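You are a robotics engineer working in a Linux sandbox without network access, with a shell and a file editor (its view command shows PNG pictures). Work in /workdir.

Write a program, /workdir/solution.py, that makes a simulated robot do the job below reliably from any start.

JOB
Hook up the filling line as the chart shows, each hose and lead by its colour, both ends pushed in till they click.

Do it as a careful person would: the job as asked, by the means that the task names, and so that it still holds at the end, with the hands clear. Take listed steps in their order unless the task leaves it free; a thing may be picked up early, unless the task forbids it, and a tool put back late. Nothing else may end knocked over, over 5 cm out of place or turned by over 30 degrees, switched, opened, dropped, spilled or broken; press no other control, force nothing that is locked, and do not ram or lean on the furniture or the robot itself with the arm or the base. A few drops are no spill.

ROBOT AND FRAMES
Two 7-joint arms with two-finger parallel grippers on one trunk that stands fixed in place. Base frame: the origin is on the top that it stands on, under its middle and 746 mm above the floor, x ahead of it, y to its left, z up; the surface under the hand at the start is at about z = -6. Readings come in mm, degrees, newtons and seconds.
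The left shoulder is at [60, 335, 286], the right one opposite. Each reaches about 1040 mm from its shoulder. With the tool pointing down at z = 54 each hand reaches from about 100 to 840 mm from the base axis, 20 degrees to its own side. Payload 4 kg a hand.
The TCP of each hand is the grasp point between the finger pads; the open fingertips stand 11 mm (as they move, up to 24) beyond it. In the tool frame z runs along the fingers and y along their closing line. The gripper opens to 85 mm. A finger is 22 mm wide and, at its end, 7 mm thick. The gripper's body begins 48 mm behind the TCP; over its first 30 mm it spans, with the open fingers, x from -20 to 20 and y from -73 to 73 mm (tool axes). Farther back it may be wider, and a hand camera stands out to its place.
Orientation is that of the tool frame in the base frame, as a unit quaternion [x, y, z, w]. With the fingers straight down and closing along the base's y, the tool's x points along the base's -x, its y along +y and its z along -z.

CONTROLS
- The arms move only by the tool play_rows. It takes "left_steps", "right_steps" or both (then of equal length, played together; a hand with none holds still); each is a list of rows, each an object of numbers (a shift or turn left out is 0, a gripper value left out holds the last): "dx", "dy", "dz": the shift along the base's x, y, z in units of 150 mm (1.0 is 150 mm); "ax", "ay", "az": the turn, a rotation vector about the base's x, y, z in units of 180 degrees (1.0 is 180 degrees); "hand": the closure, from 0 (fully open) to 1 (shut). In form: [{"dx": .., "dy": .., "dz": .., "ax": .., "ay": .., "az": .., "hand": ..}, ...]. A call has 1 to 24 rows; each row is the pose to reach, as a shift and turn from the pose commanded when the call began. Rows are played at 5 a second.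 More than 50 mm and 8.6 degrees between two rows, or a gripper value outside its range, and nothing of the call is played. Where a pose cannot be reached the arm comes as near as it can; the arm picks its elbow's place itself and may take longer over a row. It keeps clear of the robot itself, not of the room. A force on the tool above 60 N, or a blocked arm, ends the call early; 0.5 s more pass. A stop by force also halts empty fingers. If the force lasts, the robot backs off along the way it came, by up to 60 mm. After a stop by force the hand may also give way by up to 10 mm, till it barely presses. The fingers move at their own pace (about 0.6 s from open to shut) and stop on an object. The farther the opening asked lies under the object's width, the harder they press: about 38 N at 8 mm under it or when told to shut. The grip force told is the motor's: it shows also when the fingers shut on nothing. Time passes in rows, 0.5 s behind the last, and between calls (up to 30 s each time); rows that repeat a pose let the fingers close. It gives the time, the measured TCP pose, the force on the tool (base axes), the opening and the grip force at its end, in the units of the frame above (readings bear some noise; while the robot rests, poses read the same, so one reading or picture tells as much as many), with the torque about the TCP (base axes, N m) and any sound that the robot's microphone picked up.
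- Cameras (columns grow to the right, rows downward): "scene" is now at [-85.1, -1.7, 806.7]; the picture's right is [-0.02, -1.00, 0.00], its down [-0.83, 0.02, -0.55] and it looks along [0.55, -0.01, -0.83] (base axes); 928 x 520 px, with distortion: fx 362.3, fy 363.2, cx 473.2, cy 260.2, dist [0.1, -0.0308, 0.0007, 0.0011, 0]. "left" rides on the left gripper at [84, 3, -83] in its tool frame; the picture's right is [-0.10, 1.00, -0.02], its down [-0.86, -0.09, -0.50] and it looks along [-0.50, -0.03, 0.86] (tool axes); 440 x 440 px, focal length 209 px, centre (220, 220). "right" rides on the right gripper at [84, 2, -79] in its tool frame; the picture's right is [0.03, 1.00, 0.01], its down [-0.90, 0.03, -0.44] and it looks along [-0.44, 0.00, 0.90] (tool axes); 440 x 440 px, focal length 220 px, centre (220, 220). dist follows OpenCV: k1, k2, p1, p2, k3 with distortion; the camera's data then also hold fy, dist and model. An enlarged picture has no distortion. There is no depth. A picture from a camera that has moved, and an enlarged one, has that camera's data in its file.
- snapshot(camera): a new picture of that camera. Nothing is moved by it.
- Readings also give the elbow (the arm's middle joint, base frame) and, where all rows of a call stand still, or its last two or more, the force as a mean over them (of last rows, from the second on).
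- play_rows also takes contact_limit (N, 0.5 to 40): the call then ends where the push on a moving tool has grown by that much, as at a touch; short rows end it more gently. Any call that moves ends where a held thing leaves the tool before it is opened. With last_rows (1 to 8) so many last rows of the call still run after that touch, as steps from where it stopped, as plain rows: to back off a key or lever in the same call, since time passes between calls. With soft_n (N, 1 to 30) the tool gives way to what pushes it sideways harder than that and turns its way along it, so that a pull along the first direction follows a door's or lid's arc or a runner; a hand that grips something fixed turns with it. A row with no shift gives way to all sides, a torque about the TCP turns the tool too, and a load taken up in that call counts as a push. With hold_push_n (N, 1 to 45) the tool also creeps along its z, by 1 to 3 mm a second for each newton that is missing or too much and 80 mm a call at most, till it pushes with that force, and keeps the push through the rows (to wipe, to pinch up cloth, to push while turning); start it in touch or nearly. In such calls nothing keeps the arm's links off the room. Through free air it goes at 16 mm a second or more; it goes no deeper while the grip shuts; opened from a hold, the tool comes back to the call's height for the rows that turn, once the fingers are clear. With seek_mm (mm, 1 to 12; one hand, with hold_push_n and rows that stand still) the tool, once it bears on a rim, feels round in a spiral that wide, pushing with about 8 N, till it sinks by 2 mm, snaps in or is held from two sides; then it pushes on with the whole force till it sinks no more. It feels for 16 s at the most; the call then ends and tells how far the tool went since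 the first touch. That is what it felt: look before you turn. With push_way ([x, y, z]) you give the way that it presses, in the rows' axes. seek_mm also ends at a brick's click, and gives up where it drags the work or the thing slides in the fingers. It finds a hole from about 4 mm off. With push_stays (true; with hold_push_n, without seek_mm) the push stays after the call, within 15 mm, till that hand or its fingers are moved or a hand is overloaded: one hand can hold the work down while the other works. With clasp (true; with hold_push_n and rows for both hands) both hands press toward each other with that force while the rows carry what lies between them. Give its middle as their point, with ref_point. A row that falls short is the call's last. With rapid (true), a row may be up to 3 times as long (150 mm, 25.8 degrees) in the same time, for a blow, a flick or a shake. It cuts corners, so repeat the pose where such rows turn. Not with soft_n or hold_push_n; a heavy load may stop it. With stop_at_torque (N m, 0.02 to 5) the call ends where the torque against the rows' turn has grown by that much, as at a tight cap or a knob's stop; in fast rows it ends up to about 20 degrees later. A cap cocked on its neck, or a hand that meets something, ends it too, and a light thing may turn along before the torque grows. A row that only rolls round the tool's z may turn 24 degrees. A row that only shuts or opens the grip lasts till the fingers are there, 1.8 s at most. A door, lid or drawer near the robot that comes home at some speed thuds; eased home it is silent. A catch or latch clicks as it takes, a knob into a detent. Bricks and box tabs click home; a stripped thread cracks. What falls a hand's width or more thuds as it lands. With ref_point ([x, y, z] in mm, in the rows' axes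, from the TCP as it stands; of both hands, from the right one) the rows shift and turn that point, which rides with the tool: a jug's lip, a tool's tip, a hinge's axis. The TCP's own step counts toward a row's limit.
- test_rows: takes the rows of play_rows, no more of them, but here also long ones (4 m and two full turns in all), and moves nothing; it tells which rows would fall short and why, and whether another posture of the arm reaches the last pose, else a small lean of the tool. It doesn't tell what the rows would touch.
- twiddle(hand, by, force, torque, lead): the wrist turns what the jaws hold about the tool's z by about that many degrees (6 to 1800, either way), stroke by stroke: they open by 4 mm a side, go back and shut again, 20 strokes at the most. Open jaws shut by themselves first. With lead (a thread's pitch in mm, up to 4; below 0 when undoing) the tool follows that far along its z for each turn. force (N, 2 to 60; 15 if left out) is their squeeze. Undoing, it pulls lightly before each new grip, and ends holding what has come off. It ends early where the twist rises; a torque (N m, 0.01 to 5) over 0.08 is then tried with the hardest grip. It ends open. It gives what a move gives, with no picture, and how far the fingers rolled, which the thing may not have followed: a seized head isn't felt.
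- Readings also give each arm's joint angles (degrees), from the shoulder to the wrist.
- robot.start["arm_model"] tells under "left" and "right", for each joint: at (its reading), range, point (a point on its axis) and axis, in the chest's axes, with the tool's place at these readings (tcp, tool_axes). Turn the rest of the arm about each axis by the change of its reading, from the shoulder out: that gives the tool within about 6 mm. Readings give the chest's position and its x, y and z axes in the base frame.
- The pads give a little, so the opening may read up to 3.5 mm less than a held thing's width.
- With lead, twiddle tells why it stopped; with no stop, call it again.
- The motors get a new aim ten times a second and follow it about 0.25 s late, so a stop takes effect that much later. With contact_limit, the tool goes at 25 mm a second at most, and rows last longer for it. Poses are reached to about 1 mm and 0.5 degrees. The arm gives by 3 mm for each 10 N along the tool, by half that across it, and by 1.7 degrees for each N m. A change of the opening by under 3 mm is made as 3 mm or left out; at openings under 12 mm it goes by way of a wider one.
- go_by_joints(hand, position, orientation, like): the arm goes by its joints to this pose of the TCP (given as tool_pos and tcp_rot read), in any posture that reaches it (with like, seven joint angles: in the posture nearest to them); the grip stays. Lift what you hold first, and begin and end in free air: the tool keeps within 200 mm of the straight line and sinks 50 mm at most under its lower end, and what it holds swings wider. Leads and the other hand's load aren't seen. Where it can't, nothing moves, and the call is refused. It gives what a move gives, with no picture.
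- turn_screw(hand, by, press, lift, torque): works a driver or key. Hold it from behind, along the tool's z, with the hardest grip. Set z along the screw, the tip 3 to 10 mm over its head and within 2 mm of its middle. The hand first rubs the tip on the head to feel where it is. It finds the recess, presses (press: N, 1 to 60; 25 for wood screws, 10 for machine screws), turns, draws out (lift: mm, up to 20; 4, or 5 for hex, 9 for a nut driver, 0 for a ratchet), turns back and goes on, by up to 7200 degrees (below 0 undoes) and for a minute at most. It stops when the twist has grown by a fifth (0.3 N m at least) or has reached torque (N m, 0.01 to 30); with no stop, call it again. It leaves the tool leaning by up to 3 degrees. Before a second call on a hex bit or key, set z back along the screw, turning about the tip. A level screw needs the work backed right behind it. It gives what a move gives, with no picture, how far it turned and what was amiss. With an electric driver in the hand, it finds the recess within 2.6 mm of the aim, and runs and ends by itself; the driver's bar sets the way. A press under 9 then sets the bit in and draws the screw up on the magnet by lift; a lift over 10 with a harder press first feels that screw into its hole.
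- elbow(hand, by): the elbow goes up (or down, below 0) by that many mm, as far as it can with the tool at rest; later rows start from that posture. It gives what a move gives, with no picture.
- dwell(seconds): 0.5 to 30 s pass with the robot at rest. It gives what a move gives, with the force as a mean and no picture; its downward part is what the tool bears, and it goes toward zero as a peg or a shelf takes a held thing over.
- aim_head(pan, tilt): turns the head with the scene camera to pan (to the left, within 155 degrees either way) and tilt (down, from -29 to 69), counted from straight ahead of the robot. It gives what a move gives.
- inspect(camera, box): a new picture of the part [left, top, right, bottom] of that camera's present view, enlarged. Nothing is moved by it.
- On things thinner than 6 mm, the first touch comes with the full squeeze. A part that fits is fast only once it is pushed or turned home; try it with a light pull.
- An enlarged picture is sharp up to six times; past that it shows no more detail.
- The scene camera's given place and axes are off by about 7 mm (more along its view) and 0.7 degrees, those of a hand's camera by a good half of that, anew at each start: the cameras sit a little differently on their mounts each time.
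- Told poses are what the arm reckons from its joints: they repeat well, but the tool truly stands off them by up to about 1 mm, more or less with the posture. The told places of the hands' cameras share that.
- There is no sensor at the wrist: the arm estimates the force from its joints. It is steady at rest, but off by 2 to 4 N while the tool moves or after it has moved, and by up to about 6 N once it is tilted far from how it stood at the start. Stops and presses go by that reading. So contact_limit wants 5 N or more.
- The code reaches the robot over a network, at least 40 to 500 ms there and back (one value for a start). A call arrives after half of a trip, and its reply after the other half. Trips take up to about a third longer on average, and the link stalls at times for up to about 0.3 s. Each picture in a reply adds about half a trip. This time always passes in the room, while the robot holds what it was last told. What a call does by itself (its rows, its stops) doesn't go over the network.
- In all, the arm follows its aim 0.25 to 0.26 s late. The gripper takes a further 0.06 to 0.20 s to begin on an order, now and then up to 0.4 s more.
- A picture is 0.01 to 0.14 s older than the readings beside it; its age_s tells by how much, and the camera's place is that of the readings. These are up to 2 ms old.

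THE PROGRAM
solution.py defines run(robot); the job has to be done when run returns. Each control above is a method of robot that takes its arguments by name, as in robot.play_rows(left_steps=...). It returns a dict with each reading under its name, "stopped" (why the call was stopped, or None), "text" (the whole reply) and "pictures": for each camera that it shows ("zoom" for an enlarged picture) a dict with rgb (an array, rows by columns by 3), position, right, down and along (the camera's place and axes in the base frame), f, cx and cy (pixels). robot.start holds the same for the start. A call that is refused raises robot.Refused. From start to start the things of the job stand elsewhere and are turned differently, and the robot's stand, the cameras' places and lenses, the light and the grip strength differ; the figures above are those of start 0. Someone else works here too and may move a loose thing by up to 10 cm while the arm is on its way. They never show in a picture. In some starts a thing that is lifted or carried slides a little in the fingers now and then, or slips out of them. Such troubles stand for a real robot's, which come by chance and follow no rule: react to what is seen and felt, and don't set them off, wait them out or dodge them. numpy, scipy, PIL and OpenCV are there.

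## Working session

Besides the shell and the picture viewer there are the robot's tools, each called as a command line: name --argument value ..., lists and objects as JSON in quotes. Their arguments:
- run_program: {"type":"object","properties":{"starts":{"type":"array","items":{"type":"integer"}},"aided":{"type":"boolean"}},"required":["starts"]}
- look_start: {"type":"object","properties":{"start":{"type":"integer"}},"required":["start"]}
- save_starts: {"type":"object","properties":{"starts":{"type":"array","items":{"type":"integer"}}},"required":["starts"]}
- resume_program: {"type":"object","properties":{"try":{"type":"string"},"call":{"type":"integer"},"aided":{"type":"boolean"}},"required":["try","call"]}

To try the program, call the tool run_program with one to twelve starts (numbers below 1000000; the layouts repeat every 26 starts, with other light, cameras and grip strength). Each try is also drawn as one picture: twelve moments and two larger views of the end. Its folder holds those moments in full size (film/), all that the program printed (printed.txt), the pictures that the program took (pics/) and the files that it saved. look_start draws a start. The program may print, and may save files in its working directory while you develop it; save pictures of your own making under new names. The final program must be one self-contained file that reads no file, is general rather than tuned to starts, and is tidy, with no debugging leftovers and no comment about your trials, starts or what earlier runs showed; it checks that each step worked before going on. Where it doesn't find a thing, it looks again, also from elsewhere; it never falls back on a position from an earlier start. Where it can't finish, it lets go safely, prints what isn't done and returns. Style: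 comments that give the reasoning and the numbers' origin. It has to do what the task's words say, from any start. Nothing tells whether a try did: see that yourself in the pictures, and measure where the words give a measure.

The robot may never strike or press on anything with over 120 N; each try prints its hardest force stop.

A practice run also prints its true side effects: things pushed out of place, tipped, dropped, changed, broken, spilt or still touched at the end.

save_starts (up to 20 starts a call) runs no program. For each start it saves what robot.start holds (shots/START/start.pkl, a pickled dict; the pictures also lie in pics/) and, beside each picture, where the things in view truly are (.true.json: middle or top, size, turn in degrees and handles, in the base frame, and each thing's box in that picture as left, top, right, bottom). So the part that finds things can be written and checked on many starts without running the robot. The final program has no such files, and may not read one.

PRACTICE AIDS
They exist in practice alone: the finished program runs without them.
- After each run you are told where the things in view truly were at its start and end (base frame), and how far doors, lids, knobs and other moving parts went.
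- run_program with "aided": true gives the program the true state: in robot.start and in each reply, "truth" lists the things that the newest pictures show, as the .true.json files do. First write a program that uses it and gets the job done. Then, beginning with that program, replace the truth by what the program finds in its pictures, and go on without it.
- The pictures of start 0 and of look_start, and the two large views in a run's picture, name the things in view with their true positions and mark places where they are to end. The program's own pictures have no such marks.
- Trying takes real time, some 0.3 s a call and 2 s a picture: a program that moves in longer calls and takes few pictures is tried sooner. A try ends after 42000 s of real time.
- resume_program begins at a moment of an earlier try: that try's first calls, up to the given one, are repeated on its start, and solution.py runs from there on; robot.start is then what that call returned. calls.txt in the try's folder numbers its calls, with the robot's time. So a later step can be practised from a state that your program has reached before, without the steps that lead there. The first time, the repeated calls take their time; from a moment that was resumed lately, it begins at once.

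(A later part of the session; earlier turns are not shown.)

View /workdir/v/a.png

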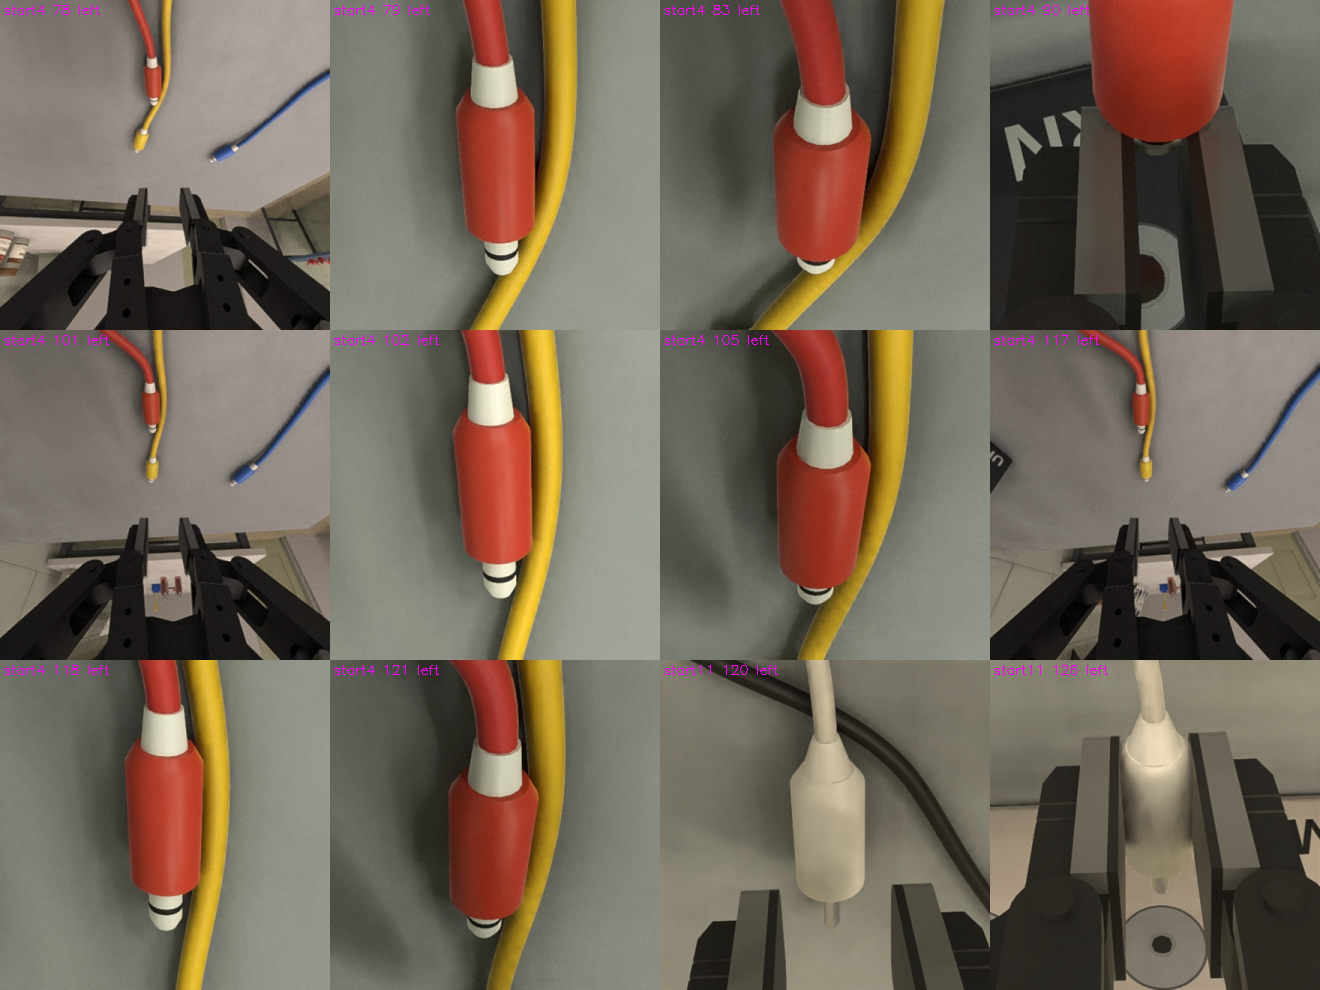

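```bash
cd /workdir && ls && wc -l src/*.py && cat build.sh && cat ed.py && cat src/a_head.py src/b_view.py
```

```text
__pycache__
build.sh
ctx.sh
dev.py
devrec.py
ed.py
ex1.py
ex2.py
ex3.py
ex4.py
ex5.py
ex6.py
ex7.py
exhead.py
geo.py
kin.py
lib0.py
mont.py
pics
runs
shots
sock0.py
solution.py
src
start0
t1.py
t10.py
t11.py
t12.py
t13.py
t14.py
t2.py
t3.py
t4.py
t5.py
t6.py
t7.py
t8.py
t9.py
tc.py
tp.py
tq.py
v
  107 src/a_head.py
   55 src/b_view.py
   78 src/c_line.py
  422 src/d_kin.py
  156 src/e_survey.py
   45 src/f_chart.py
  129 src/g_cords.py
  166 src/h_fit.py
  149 src/i_move.py
   99 src/j_plug.py
  378 src/k_job.py
 1784 total
#!/bin/bash
# build.sh [final]: dev build has the recorder and the lines marked #dev
cd /workdir
if [ "$1" = final ]; then cat src/*.py | grep -v '  #dev$' > solution.py; else cat src/*.py $1 devrec.py > solution.py; fi
python3 -m py_compile solution.py && wc -l solution.py
def sub(f,a,b,c=1):
    f='/workdir/src/'+f+'.py';s=open(f).read();assert a in s,(f,a);open(f,'w').write(s.replace(a,b,c))
def span(f,a,b,new):
    "replace from the start of a up to the start of b (None: to the end)"
    f='/workdir/src/'+f+'.py';s=open(f).read();i=s.index(a);j=len(s) if b is None else s.index(b,i+1);open(f,'w').write(s[:i]+new+s[j:])
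"""Hook up the filling line as its chart shows.

The head camera finds the row of devices and the loose cords. The hand cameras read the chart
and measure the sockets. Each plug is then measured from close by, taken by its body, carried to
its socket, measured again in the fingers and pushed straight in till it clicks.

Lengths are in mm, angles in degrees, forces in newtons, all in the base frame unless told.
"""
import itertools
from collections import namedtuple

import cv2
import numpy as np
from scipy import ndimage
from scipy.optimize import least_squares, minimize
from scipy.spatial.transform import Rotation as Rot

HANDS = ("left", "right")
UP = np.array([0.0, 0.0, 1.0])
COLOURS = ("red", "yellow", "blue", "green", "white", "black")


class Trouble(Exception):
    """A step did not work; the message says which."""


# ------------------------------------------------------------------------------ small geometry

def wrap(deg):
    return (deg + 180.0) % 360.0 - 180.0


def unit(v):
    v = np.asarray(v, float)
    return v / np.maximum(np.linalg.norm(v, axis=-1, keepdims=True), 1e-9)


def length(v):
    return np.linalg.norm(v, axis=-1)


def spin(axis, deg):
    """Rotation matrices (stacked like deg) about the axis 'x', 'y' or 'z'."""
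    c, s = np.cos(np.radians(deg)), np.sin(np.radians(deg))
    i, j, k = {"x": (1, 2, 0), "y": (2, 0, 1), "z": (0, 1, 2)}[axis]
    m = np.zeros(np.shape(deg) + (3, 3))
    m[..., i, i] = m[..., j, j] = c
    m[..., j, i], m[..., i, j], m[..., k, k] = s, -s, 1.0
    return m


def turn(rotvec):
    return Rot.from_rotvec(rotvec, degrees=True).as_matrix()


def turn_vector(matrix):
    return Rot.from_matrix(matrix).as_rotvec(degrees=True)


def bearing(v):
    return float(np.degrees(np.arctan2(v[1], v[0])))


def lattice(ways, *spans):
    """All shifts that are made of one step from each span, along the matching way."""
    return np.array(list(itertools.product(*spans))) @ np.array(ways)


class Pose:
    """A frame: its origin and its axes (the columns of rot). a @ b chains two of them."""

    def __init__(self, pos, rot=np.eye(3)):
        self.pos, self.rot = np.array(pos, float), np.array(rot, float)

    @classmethod
    def aimed(cls, pos, heading, rise=0.0, roll=0.0):
        """A frame whose x points to that heading and rises by that angle."""
        return cls(pos, spin("z", heading) @ spin("y", -rise) @ spin("x", roll))

    def __matmul__(self, other):
        return Pose(self.out(other.pos), self.rot @ other.rot)

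    def inverse(self):
        return Pose(-self.pos @ self.rot, self.rot.T)

    def out(self, points):
        return np.asarray(points, float) @ self.rot.T + self.pos

    def into(self, points):
        return (np.asarray(points, float) - self.pos) @ self.rot

    def shifted(self, by):
        return Pose(self.pos + by, self.rot)

    @property
    def ahead(self):
        return self.rot[:, 0]

    @property
    def heading(self):
        return bearing(self.ahead)

    @property
    def rise(self):
        return float(np.degrees(np.arcsin(np.clip(self.rot[2, 0], -1, 1))))


# ------------------------------------------------------------------------------------ pictures

class View:
    """A picture with its camera. The camera's frame has x right, y down and z along the view."""

    def __init__(self, picture):
        self.rgb = picture["rgb"]
        u, _, vt = np.linalg.svd(np.array([picture[k] for k in ("right", "down", "along")], float).T)
        self.told = self.pose = Pose(picture["position"], u @ vt)
        self.focal = np.array([picture["f"], picture.get("fy", picture["f"])], float)
        # The told centre counts from the picture's corner, the arrays from its first pixel's middle.
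        self.centre = np.array([picture["cx"], picture["cy"]], float) - 0.5
        self.dist = np.array(picture.get("dist", np.zeros(5)), float)
        self.size = np.array(self.rgb.shape[1::-1])
        self.hidden = np.zeros(self.rgb.shape[:2], np.uint8)  # 1 where the robot itself shows

    def project(self, points):
        c = self.pose.into(points)
        xy = c[..., :2] / np.maximum(c[..., 2:], 1e-2)
        if self.dist.any():
            k1, k2, p1, p2, k3 = self.dist[:5]
            x, y = xy[..., 0], xy[..., 1]
            r2 = np.minimum(x * x + y * y, 3.0)  # the polynomial folds back outside the picture
            k = 1 + r2 * (k1 + r2 * (k2 + r2 * k3))
            xy = np.stack([x * k + 2 * p1 * x * y + p2 * (r2 + 2 * x * x),
                           y * k + 2 * p2 * x * y + p1 * (r2 + 2 * y * y)], -1)
        return xy * self.focal + self.centre

    def pixels_per_mm(self, points):
        return self.focal[0] / np.maximum(self.pose.into(points)[..., 2], 1.0)

    def sample(self, points):
        """The colours at a grid of points in the room, and whether the picture shows each."""
        uv = np.clip(self.project(points), -10, 1e4).astype(np.float32)
        rgb = cv2.remap(self.rgb.astype(np.float32), uv, None, cv2.INTER_LINEAR, borderMode=cv2.BORDER_REPLICATE)
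        return rgb, cv2.remap(self.hidden, uv, None, cv2.INTER_NEAREST, borderValue=1) == 0


def ramp(x, zero, one):
    return np.clip((x - zero) / (one - zero), 0.0, 1.0)


def tints(ratio):
    """How much each pixel looks like each colour (0 to 1), given as its ratio to the grey bench.
    Against the bench the cords' hues lie within 8 degrees of those below in any light, their
    saturation is over 0.4, white is 1.4 times as bright or more and black under half as bright."""
    hue, sat, val = cv2.split(cv2.cvtColor(ratio.astype(np.float32), cv2.COLOR_RGB2HSV))
    vivid = ramp(sat, 0.17, 0.33) * ramp(val, 0.3, 0.45)
    out = {name: vivid * ramp(abs(wrap(hue - middle)), width + 8, width)
           for name, middle, width in (("red", 3, 16), ("yellow", 46, 17), ("green", 135, 32), ("blue", 217, 25))}
    out["white"] = ramp(ratio.min(-1), 1.08, 1.25) * ramp(sat, 0.3, 0.18)
    out["black"] = ramp(val, 0.7, 0.5) * ramp(sat, 0.4, 0.25)
    return out
```

```bash
cd /workdir && cat src/c_line.py src/d_kin.py
```

```text
# ---------------------------------------------------------------------------- the row of devices

# The line's frame: origin on the bench under the urn's socket, x into the devices, y to the left
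# of one who faces them. These are the devices' own sizes, measured in pictures; they say where to
# look and what to keep clear of. Each socket's true place is measured before it is used.
# name: (left edge, right edge, depth, height, colour)
DEVICES = {
    "URN": (28, -28, 65, 80, "black"),
    "FILTER": (-75, -175, 96, 80, "blue"),
    "PUMP": (-190, -435, 118, 80, "white"),
    "NOZZLES": (-445, -548, 40, 80, "green"),
    "SWITCH": (-562, -627, 72, 80, "yellow"),
    "BATTERY": (-637, -707, 137, 90, "black"),
}
# Taller things as boxes (near, far, right, left, height): the pump's heads, the filter's cartridge,
# the nozzles' stand, the start button and the chart.
TALL = [(30, 100, -340, -200, 110), (20, 80, -152, -98, 180), (55, 140, -540, -450, 165),
        (15, 55, -615, -575, 105), (150, 330, -550, -30, 420)]
URN_AXIS, URN_RADIUS, URN_HEIGHT = (110.0, 0.0), 78.0, 305.0
WALL = 330.0

# The sockets in the order of the chart and of the row: (label, place along the row, hole's radius).
Socket = namedtuple("Socket", "label y hole")
SOCKETS = [Socket("URN OUT", 0, 4.5), Socket("FILTER IN", -100, 4.5), Socket("FILTER OUT", -150, 4.5),
           Socket("PUMP IN", -220, 4.5), Socket("PUMP A", -265, 4.5), Socket("PUMP B", -310, 4.5),
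           Socket("PUMP START", -360, 2.25), Socket("PUMP POWER", -405, 3.25),
           Socket("NOZZLES A", -475, 4.5), Socket("NOZZLES B", -520, 4.5),
           Socket("SWITCH START", -590, 2.25), Socket("BATTERY POWER", -665, 3.25)]
SOCKET_HEIGHT = 45.7
SOCKET_PLACES = np.array([(0.0, s.y, SOCKET_HEIGHT) for s in SOCKETS])


def distance_to_line(p):
    """From points in the line's frame to the nearest device, the chart or the wall."""
    x, y, z = p[..., 0], p[..., 1], p[..., 2]
    beside_urn = np.hypot(x - URN_AXIS[0], y - URN_AXIS[1]) - URN_RADIUS
    nearest = np.minimum(WALL - x, np.hypot(np.maximum(beside_urn, 0), np.maximum(z - URN_HEIGHT, 0)))
    for near, far, right, left, height in TALL + [(0, d, r, l, h) for l, r, d, h, _ in DEVICES.values()]:
        nearest = np.minimum(nearest, np.sqrt((x - np.clip(x, near, far)) ** 2 + (y - np.clip(y, right, left)) ** 2
                                              + np.maximum(z - height, 0) ** 2))
    return nearest


def find_line(view):
    """The line's frame to about 20 mm, from the run of the devices' colours; None if not seen."""
    cell, top = 5.0, 80.0
    axis = np.arange(-1100, 1100, cell)
    x, y = np.meshgrid(axis, axis, indexing="ij")
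    rgb, shown = view.sample(np.stack([x, y, np.full_like(x, top)], -1))
    bench = np.median(rgb[shown & (np.hypot(x, y) < 400)], axis=0)
    maps = {name: cv2.GaussianBlur(m * shown, (0, 0), 1.2) for name, m in tints(rgb / bench).items()}
    spots = [(colour, np.array([(d, a, z) for a in np.linspace(left - 6, right + 6, 7) for d, z in (
        (0, 4), (0, 30), (6, height), (depth - 16, height), (depth - 4, height))]))
             for left, right, depth, height, colour in DEVICES.values()]

    def match(origins, heading):
        shares = []
        for colour, spot in spots:
            ray = np.pad(origins, ((0, 0), (0, 1)))[:, None] + spot @ spin("z", heading).T - view.pose.pos
            on_map = view.pose.pos[:2] + ray[..., :2] * (top - view.pose.pos[2]) / ray[..., 2:]
            shares.append(ndimage.map_coordinates(maps[colour], ((on_map - axis[0]) / cell).T, order=1).mean(0))
        return np.mean(shares, axis=0)

    # The filter is the only broad blue thing, so every heading is tried round such places.
    blue = np.argwhere(cv2.blur(maps["blue"], (5, 5))[::2, ::2] > 0.7) * 2 * cell + axis[0]
    if not len(blue):
        return None
    tries = []
    for heading in range(-180, 180, 2):
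        origins = blue - spin("z", heading)[:2, :2] @ (12, -125)
        scores = match(origins, heading)
        tries.append((scores.max(), *origins[scores.argmax()], heading))
    first = np.array(max(tries)[1:])
    best = minimize(lambda p: -match(p[None, :2], p[2])[0], first, method="Nelder-Mead",
                    options={"initial_simplex": first + np.vstack([np.zeros(3), np.diag([10, 10, 2])])})
    return Pose.aimed([*best.x[:2], 0.0], best.x[2]) if -best.fun > 0.4 else None


# ---------------------------------------------------------------------------------- the arms

JOINT_GIVE = np.array([1.05, 0.4, 1.1, 1.25, 3.2, 2.5, 2.5]) / 1000  # radians for each N m, as the joints read under load


class Kinematics:
    """One arm. With all joints at zero it points straight up and its axes are z, y, z, y, z, y, z."""

    def __init__(self, model, chest):
        points = np.array(model["point"] + [model["tcp"]], float) + chest
        axes = np.array(model["axis"], float)
        tool = np.array(model["tool_axes"], float).T
        for i in range(7):
            back = turn(-model["at"][i] * unit(axes[i]))
            points[i + 1:] = (points[i + 1:] - points[i]) @ back.T + points[i]
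            axes[i + 1:] = axes[i + 1:] @ back.T
            tool = back @ tool
        self.sign = np.sign(axes[np.arange(7), [2, 1, 2, 1, 2, 1, 2]])
        self.root, self.links, self.tool = points[0], np.diff(points, axis=0), np.round(tool)
        self.low, self.high = np.array(model["range"], float).T
        self.shoulder = np.array([points[0, 0], points[0, 1], points[1, 2]])
        self.upper, self.fore, self.hand = np.diff(points[1::2, 2])

    def forward(self, q):
        """The seven joints' points and the TCP (..., 8, 3), and the tool's axes."""
        q = np.asarray(q, float) * self.sign
        rot = np.eye(3)
        points = [np.broadcast_to(self.root, q.shape[:-1] + (3,))]
        for i, axis in enumerate("zyzyzyz"):
            rot = rot @ spin(axis, q[..., i])
            points.append(points[-1] + rot @ self.links[i])
        return np.stack(points, -2), rot @ self.tool

    def jacobian(self, q):
        """How the TCP shifts (m) and turns (rad) for a radian of each joint: (..., 7, 6)."""
        points, rot = self.forward(np.asarray(q)[..., None, :] + np.vstack([np.zeros(7), np.eye(7) * 1e-3]))
        twist = rot[..., 1:, :, :] @ np.swapaxes(rot[..., :1, :, :], -1, -2)
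        shift = (points[..., 1:, 7, :] - points[..., :1, 7, :]) / 1000
        return np.concatenate([shift, twist[..., [2, 0, 1], [1, 2, 0]]], -1) / np.radians(1e-3)

    def strength(self, q, way):
        """How hard the tool can push that way. A wrist joint stalls at a good 8 N m, and the robot
        gives up as blocked once the joints have given by 33 mm."""
        levers = self.jacobian(q)[..., :3] @ way
        return np.minimum(8.2 / abs(levers[..., 4:]).max(-1), 0.033 / (levers ** 2 @ JOINT_GIVE))

    def margin(self, q):
        """How far the joint nearest to its stop is from it."""
        return np.minimum(q - self.low, self.high - q).min(-1)

    @staticmethod
    def _zyz(m, flip):
        first = np.arctan2(flip * m[:, 1, 2], flip * m[:, 0, 2])
        middle = flip * np.arccos(np.clip(m[:, 2, 2], -1, 1))
        last = np.arctan2(flip * m[:, 2, 1], -flip * m[:, 2, 0])
        return np.degrees(np.stack([first, middle, last], -1))

    def postures(self, tool):
        """All postures that put the TCP there: the elbow swung round the line from the shoulder
        to the wrist, with the shoulder and the wrist each folded either way."""
        swing, shoulder_flip, wrist_flip = (g.ravel() for g in np.meshgrid(
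            np.radians(np.arange(-80, 81, 8.0)), (1.0, -1.0), (1.0, -1.0)))
        wrist = tool.pos - tool.rot[:, 2] * self.hand
        aim = np.tile(wrist, (len(swing), 1))
        # The closed form leaves out the joints' sideways offsets (13 mm); two more rounds mend that.
        for _ in range(3):
            span = length(aim - self.shoulder)
            way = (aim - self.shoulder) / span[:, None]
            bend = np.arccos(np.clip((span ** 2 - self.upper ** 2 - self.fore ** 2)
                                     / (2 * self.upper * self.fore), -1, 1))
            lift = np.arctan2(self.fore * np.sin(bend), self.upper + self.fore * np.cos(bend))
            side = unit(np.cross([0, 0, 1.0], unit(wrist - self.shoulder)))
            up = unit(np.cross(way, side))
            out = np.cos(swing)[:, None] * up + np.sin(swing)[:, None] * np.cross(up, way)
            along = np.cos(lift)[:, None] * way + np.sin(lift)[:, None] * out
            hinge = np.cross(out, way)
            upper = np.stack([np.cross(hinge, along), hinge, along], -1)
            rest = (upper @ spin("y", np.degrees(bend))).transpose(0, 2, 1) @ tool.rot @ self.tool.T
            q = np.c_[self._zyz(upper, shoulder_flip), np.degrees(bend), self._zyz(rest, wrist_flip)] * self.sign
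            miss = tool.pos - self.forward(q)[0][:, 7]
            aim += miss
        return q[(length(miss) < 2) & (self.margin(q) > 4)]


def fingertip(gap):
    """How far the fingertips stand beyond the TCP. They swing on 57 mm links: 11 open, 24 shut."""
    return np.sqrt(57.15 ** 2 - (gap / 2 - 5.4) ** 2) - 33.2


def hand_balls(gap):
    """Balls (x, y, z, radius) in the tool's frame that cover the fingers, gripper and cameras."""
    tip, half = fingertip(gap), gap / 2
    balls = [(0, 0, -100, 44), (0, 0, -140, 48), (50, 0, -100, 24), (88, 0, -92, 30), (50, 28, -160, 32), (50, -28, -160, 32)]
    for side in (1, -1):
        balls += [(x, side * (half + 3.5), tip - z, 4) for x in (-7, 7) for z in (4, 22)]
        balls += [(0, side * y, z, 17) for y, z in np.linspace((half + 14, tip - 52), (49, -69), 3)]  # the linkage
        balls += [(0, side * 20, -62, 21)]
    return np.array(balls, float)


def finger_solids(gap):
    """The corners of the fingers' parts in the tool's frame, to mask them in the hand's pictures."""
    tip, half = fingertip(gap), gap / 2
    parts = [(13, [(half - 1.5, tip + 2.5), (half + 10, tip + 2.5), (half - 1.5, tip - 40), (half + 15, tip - 40)]),
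             (22, [(half - 1, tip - 35), (half + 18, tip - 35), (half + 36, tip - 50), (78, -75), (0, -75)]),
             (22, [(0, -46), (45, -46), (45, -75), (0, -75)])]
    return [np.array([(x, side * y, z) for x in (-wide, wide) for y, z in outline], float)
            for wide, outline in parts for side in (1, -1)]


def to_segment(points, a, b):
    share = np.clip(((points - a) * (b - a)).sum(-1) / np.maximum(((b - a) ** 2).sum(-1), 1e-9), 0, 1)
    return length(points - a - share[..., None] * (b - a))


# The head's mast as capsules (end, end, radius): its foot with the turning plate, and its pole.
MAST = [(np.array([0, 0, 0.0]), np.array([0, 0, 90.0]), 56), (np.array([-40, 0, 105.0]), np.array([50, 0, 105.0]), 30),
        (np.array([-10, 0, 110.0]), np.array([-100, 0, 800.0]), 30)]
PAD_HALF = 11.0  # half a finger's width
FREE_HEIGHT = 100.0  # the TCP travels at least so high over the bench, clear of all cords


class Arm:
    """One arm: its readings, its planning and its moves."""

    def __init__(self, rig, name):
        start = rig.robot.start
        self.rig, self.name = rig, name
        self.kin = Kinematics(start["arm_model"][name], np.array(start["chest position"]))
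        self.aim = self.pose  # the commanded pose, from which rows count
        self.lens = View(start["pictures"][name])
        self.mount = self.pose.inverse() @ self.lens.told
        self.mount_error = Pose(np.zeros(3))  # the camera's true place, in the frame of its told one

    def _read(self, what):
        return np.array(self.rig.readings[f"{self.name}_{what}"], float)

    @property
    def pose(self):
        return Pose(self._read("tool_pos"), Rot.from_quat(self._read("tcp_rot")).as_matrix())

    @property
    def joints(self):
        return self._read("joint angles")

    @property
    def force(self):
        return self._read("wrist_force")

    @property
    def gap(self):
        return float(self._read("finger_gap"))

    @property
    def other(self):
        return self.rig.arms[HANDS[1 - HANDS.index(self.name)]]

    def capsules(self):
        """Column, shoulder, upper arm, forearm and hand as they stand: (end, end, radius)."""
        p = self.kin.forward(self.joints)[0]
        foot = np.append(self.kin.shoulder[:2], 0.0)
        return [(foot, p[1], 50), (p[1], p[1], 72), (p[1], p[3], 58), (p[3], p[5], 58), (p[5], p[6], 58), (p[6], p[7], 100)]

    # --- planning

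    def clearance(self, q, gap):
        """Free room round the arm's links and round its hand, for each posture."""
        p, rot = self.kin.forward(q)
        balls = hand_balls(gap)
        hand = p[:, 7, None] + np.einsum("nij,kj->nki", rot, balls[:, :3])
        links = np.stack([p[:, a] + s * (p[:, b] - p[:, a]) for a, b, shares in (
            (1, 3, (0.4, 0.6, 0.8, 1.0)), (3, 5, (0.25, 0.5, 0.75, 1.0)), (5, 6, (0.35, 0.7))) for s in shares], 1)
        points = np.concatenate([links, hand], 1)
        # The links are 45 mm in radius and up to 70 over a joint; 10 more allow for the elbow's drift.
        radii = np.concatenate([[58, 58, 62, 78, 60, 55, 55, 66, 52, 50], balls[:, 3]])
        room = self.rig.room_distance(points)
        for a, b, radius in MAST + self.other.capsules():
            room = np.minimum(room, to_segment(points, a, b) - radius - 10)
        own = [(a, b, r) for a, b, r in self.capsules()[:2]] + [(p[:, 1, None], p[:, 3, None], 50)]
        for a, b, radius in own:
            room[:, 7:] = np.minimum(room[:, 7:], to_segment(points[:, 7:], a, b) - radius - 10)
        room -= radii
        return room[:, :10].min(1), room[:, 10:].min(1)

    def options(self, tool, gap):
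        """The clear postures for a pose, with a cost for being near a stop, a singularity or a thing."""
        q = self.kin.postures(tool)
        q = q[(q[:, 3] > 16) & (abs(q[:, 5]) > 8)]
        if not len(q):
            return q, np.zeros(0)
        links, hand = self.clearance(q, gap)
        cost = (3 * ramp(self.kin.margin(q), 18, 4) ** 2 + 2 * ramp(abs(q[:, 5]), 25, 8) ** 2
                + 2 * ramp(q[:, 3], 45, 16) ** 2 + 3 * ramp(links, 50, 0) ** 2)
        clear = (links > 0) & (hand > 0)
        return q[clear], cost[clear]

    def plan(self, tools, gap, from_here=False, push=None):
        """The cheapest smooth run of postures through these poses as (cost, postures), or None.
        The cost is roughly in seconds. With from_here, the first follows smoothly on the present one.
        push is a force that the last should be able to give."""
        last, total, steps = self.joints[None], np.zeros(1), []
        for tool in tools:
            q, cost = self.options(tool, gap)
            if not len(q):
                return None
            change = abs(q[:, None] - last[None])
            through = total + change.max(-1) / 40 + length(change) / 60
            if steps or from_here:
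                through = through + np.where(change.max(-1) > 45, np.inf, (change.max(-1) / 30) ** 2)
            last, total = q, through.min(1) + cost * 4 / (len(tools) + 3)
            if not np.isfinite(total).any():
                return None
            steps.append((q, through.argmin(1)))
        if push is not None:
            total = total + 2 * np.maximum(length(push) - self.kin.strength(last, unit(push)), 0)
        k, run = total.argmin(), []
        for q, came_from in reversed(steps):
            run.insert(0, q[k])
            k = came_from[k]
        return total.min(), run

    def _way_is_clear(self, a, b, floor, least):
        q = np.linspace(a, b, int(abs(b - a).max() / 2.5) + 2)
        if self.kin.forward(q)[0][:, 7, 2].min() < floor:
            return False
        return np.minimum(*self.clearance(q, self.gap)).min() >= least

    def _routes(self, goal):
        """Clear ways to a posture, straight in the joints or by way of one or two others; short ones first."""
        here = self.joints
        ends = np.array([here, goal])
        floor = min(self.rig.bench + FREE_HEIGHT, *(self.kin.forward(ends)[0][:, 7, 2] - 5))
        least = min(5.0, np.minimum(*self.clearance(ends, self.gap)).min() - 1)
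        rng = np.random.default_rng(0)
        ways = []
        for count, spread in itertools.product((1, 2), (8, 15, 30, 60)):
            for _ in range(150):
                via = here + np.sort(rng.uniform(0, 1, (count, 1)), 0) * (goal - here) + rng.normal(0, spread, (count, 7))
                ways.append(np.vstack([here, np.clip(via, self.kin.low + 12, self.kin.high - 6), goal]))
        for way in [ends] + sorted(ways, key=lambda w: (length(np.diff(w, axis=0)) + 15).sum()):
            if all(self._way_is_clear(a, b, floor, least) for a, b in zip(way, way[1:])):
                yield way

    # --- moving

    def _by_joints(self, q, tool=None):
        if tool is None:
            points, rot = self.kin.forward(q)
            tool = Pose(points[7], rot)
        reply = self.rig.call("go_by_joints", hand=self.name, position=tool.pos.tolist(),
                              orientation=Rot.from_matrix(tool.rot).as_quat().tolist(), like=q.tolist())
        self.aim = self.pose if reply["stopped"] else tool
        if reply["stopped"]:
            raise Trouble(f"the {self.name} arm was stopped: {reply['stopped']}")

    def _legs(self, a, b):
        """Postures from a to b, so close that the robot keeps to the checked way. It refuses a leg on
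        which the tool would sink 50 mm under its ends. The last joint only rolls the tool."""
        heights = self.kin.forward(np.linspace(a, b, 9))[0][:, 7, 2]
        count = int(np.ceil(max(abs(b - a)[:6].max() / 50, abs(b - a)[6] / 120, (heights[[0, -1]].min() - heights.min()) / 35)))
        if count < 2:
            return [b]
        stops = np.linspace(a, b, count + 1)
        return [q for ends in zip(stops, stops[1:]) for q in self._legs(*ends)]

    def travel(self, goal, tool=None):
        """Go to a posture through free air."""
        for attempt in (0, 2, 6, 15):
            way = next(itertools.islice(self._routes(goal), attempt, None), None)
            if way is None:
                break
            try:
                for q in [q for ends in zip(way, way[1:]) for q in self._legs(*ends)][:-1]:
                    self._by_joints(q)
                self._by_joints(goal, tool)
                return
            except self.rig.robot.Refused as refusal:
                print(f"The {self.name} arm tries another way: {refusal}")
        raise Trouble(f"the {self.name} arm finds no clear way")

    def go(self, tool):
        """Go to a pose through free air; False if no clear posture reaches it."""
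        plan = self.plan([tool], self.gap)
        if plan:
            self.travel(plan[1][0], tool)
        return plan is not None

    def brace(self, tools, push):
        """With the tool at rest, swing the elbow to where the arm can go on through these poses and
        then give that push: two wrist joints have to share it."""
        plan = self.plan([self.aim] * 4 + tools, self.gap, from_here=True, push=push)
        for q in plan[1][:4] if plan else []:
            if abs(q - self.joints).max() > 7:
                self._by_joints(q, self.aim)

    def glide(self, *tools, step=20.0, gap=None, limit=None):
        """Move the tool through these poses on straight lines, step mm a row. With a limit it stops
        where it meets that force. True if it got to the end."""
        poses, last = [], self.aim
        for tool in tools:
            shift, rotvec = tool.pos - last.pos, turn_vector(tool.rot @ last.rot.T)
            count = int(np.ceil(max(length(shift) / step, length(rotvec) / 6.0, 0.1)))
            poses += [Pose(last.pos + s * shift, turn(s * rotvec) @ last.rot) for s in np.arange(1, count + 1) / count]
            last = tool
        for first in range(0, len(poses), 24):
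            part, rows = poses[first:first + 24], []
            for pose in part:
                numbers = np.r_[(pose.pos - self.aim.pos) / 150, turn_vector(pose.rot @ self.aim.rot.T) / 180]
                rows.append(dict(zip(("dx", "dy", "dz", "ax", "ay", "az"), numbers.tolist())))
                if gap is not None:
                    rows[-1]["hand"] = float(np.clip(1 - gap / 85, 0, 1))
            guard = {} if limit is None else {"contact_limit": limit}
            if self.rig.call("play_rows", **{f"{self.name}_steps": rows}, **guard)["stopped"]:
                self.aim = self.pose
                return False
            self.aim = part[-1]
        return True

    def settle(self, tool, limit=None):
        """Reach a pose closely: the arm stops up to 1 mm off its aim, so aim past by what is missing."""
        if not self.glide(tool, limit=limit):
            return False
        for _ in range(4):
            lack, twist = tool.pos - self.pose.pos, turn_vector(tool.rot @ self.pose.rot.T)
            if length(lack) < 0.2 and length(twist) < 0.3 or length(self.aim.pos + lack - tool.pos) > 4:
                break
            self.glide(Pose(self.aim.pos + lack, turn(twist) @ self.aim.rot))
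        return True

    def set_gap(self, gap):
        if gap == 0 or abs(self.gap - gap) > 2.5:
            self.glide(self.aim, self.aim, gap=gap)

    def rise(self):
        """Straight up to the height of free travel."""
        lack = self.rig.bench + FREE_HEIGHT + 25 - self.aim.pos[2]
        if lack > 20:
            self.glide(self.aim.shifted(lack * UP))

    def park(self):
        """Fold the arm over its own column: there it hides nothing and is out of the other's way."""
        here = self.joints
        rests = [np.array([j1, j2, j3, 72.0, j5, j6, np.clip(here[6], -155, 155)])
                 for j1, j2, j3 in ((0, -24, 0), (155, 24, 160), (-155, 24, -160))
                 for j5, j6 in ((0, 103), (158, -103), (-158, -103))]
        goal = min(rests, key=lambda q: length(q - here))
        if abs(goal - here).max() > 12:
            self.rise()
            self.travel(goal)


class Rig:
    """The robot: its newest readings, what it heard, its cameras and the room round it."""

    def __init__(self, robot):
        self.robot, self.readings, self.heard = robot, dict(robot.start), ""
        self.arms = {name: Arm(self, name) for name in HANDS}
        self.head = View(robot.start["pictures"]["scene"])
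        self.line = None
        self.plugged = {}  # socket's number: whether its plug is known to be home

    def call(self, control, **arguments):
        reply = getattr(self.robot, control)(**arguments)
        self.readings.update(reply)
        self.heard += str(reply.get("heard") or "")
        return reply

    @property
    def bench(self):
        return 0.0 if self.line is None else self.line.pos[2]

    def room_distance(self, points):
        """From these points to the nearest device, or plug that sits in one."""
        if self.line is None:
            return np.full(points.shape[:-1], 1e3)
        local = self.line.into(points)
        return np.min([distance_to_line(local)] + [to_segment(local, SOCKET_PLACES[k], SOCKET_PLACES[k] - (30, 0, 0)) - 8
                                                   for k in self.plugged], 0)

    def look(self, camera, points=None, margin=0.0):
        """A new picture; with points, enlarged to hold them and so many mm round them."""
        arm = self.arms.get(camera)
        if points is None:
            view = View(self.call("snapshot", camera=camera)["pictures"][camera])
            if arm is None:
                self.head = view
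        else:
            lens = self.head if arm is None else arm.lens
            if arm is not None:
                lens.pose = arm.pose @ arm.mount @ arm.mount_error
            points = np.atleast_2d(points)
            uv, pad = lens.project(points), margin * lens.pixels_per_mm(points)[:, None]
            low, high = np.clip((uv - pad).min(0), 0, lens.size), np.clip((uv + pad).max(0), 0, lens.size)
            half = np.maximum((high - low) / 2, lens.size / 12)  # past six times it gets no sharper
            middle = np.clip((low + high) / 2, half, lens.size - half)
            box = np.round(np.r_[middle - half, middle + half]).astype(int).tolist()
            view = View(self.call("inspect", camera=camera, box=box)["pictures"]["zoom"])
        if arm is not None:
            view.pose = view.told @ arm.mount_error
        self._mask_robot(view, arm)
        return view

    def _mask_robot(self, view, own):
        """Mark where the robot shows, for its white arms and black fingers look like the leads."""
        solids, capsules = [], list(MAST)
        for arm in self.arms.values():
            capsules += arm.capsules()[:3] if arm is own else arm.capsules()
            x, y, _ = arm.kin.shoulder
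            solids.append(np.array([(x + a, y + b, self.bench) for a in (-62, 62) for b in (-62, 62)]))  # its foot plate
        if own is not None:
            solids += [own.pose.out(corners) for corners in finger_solids(own.gap)]
        for corners in solids:
            if view.pose.into(corners)[:, 2].min() > 5:
                cv2.fillConvexPoly(view.hidden, cv2.convexHull(view.project(corners).astype(np.int32)), 1)
        ball = unit(np.array([p for p in itertools.product((-1, 0, 1), repeat=3) if any(p)]))
        for a, b, radius in capsules:
            for centre in np.linspace(a, b, int(2 * length(b - a) / radius) + 1):
                corners = centre + 1.08 * radius * ball
                if view.pose.into(corners)[:, 2].min() > 60:
                    cv2.fillConvexPoly(view.hidden, cv2.convexHull(view.project(corners).astype(np.int32)), 1)
```

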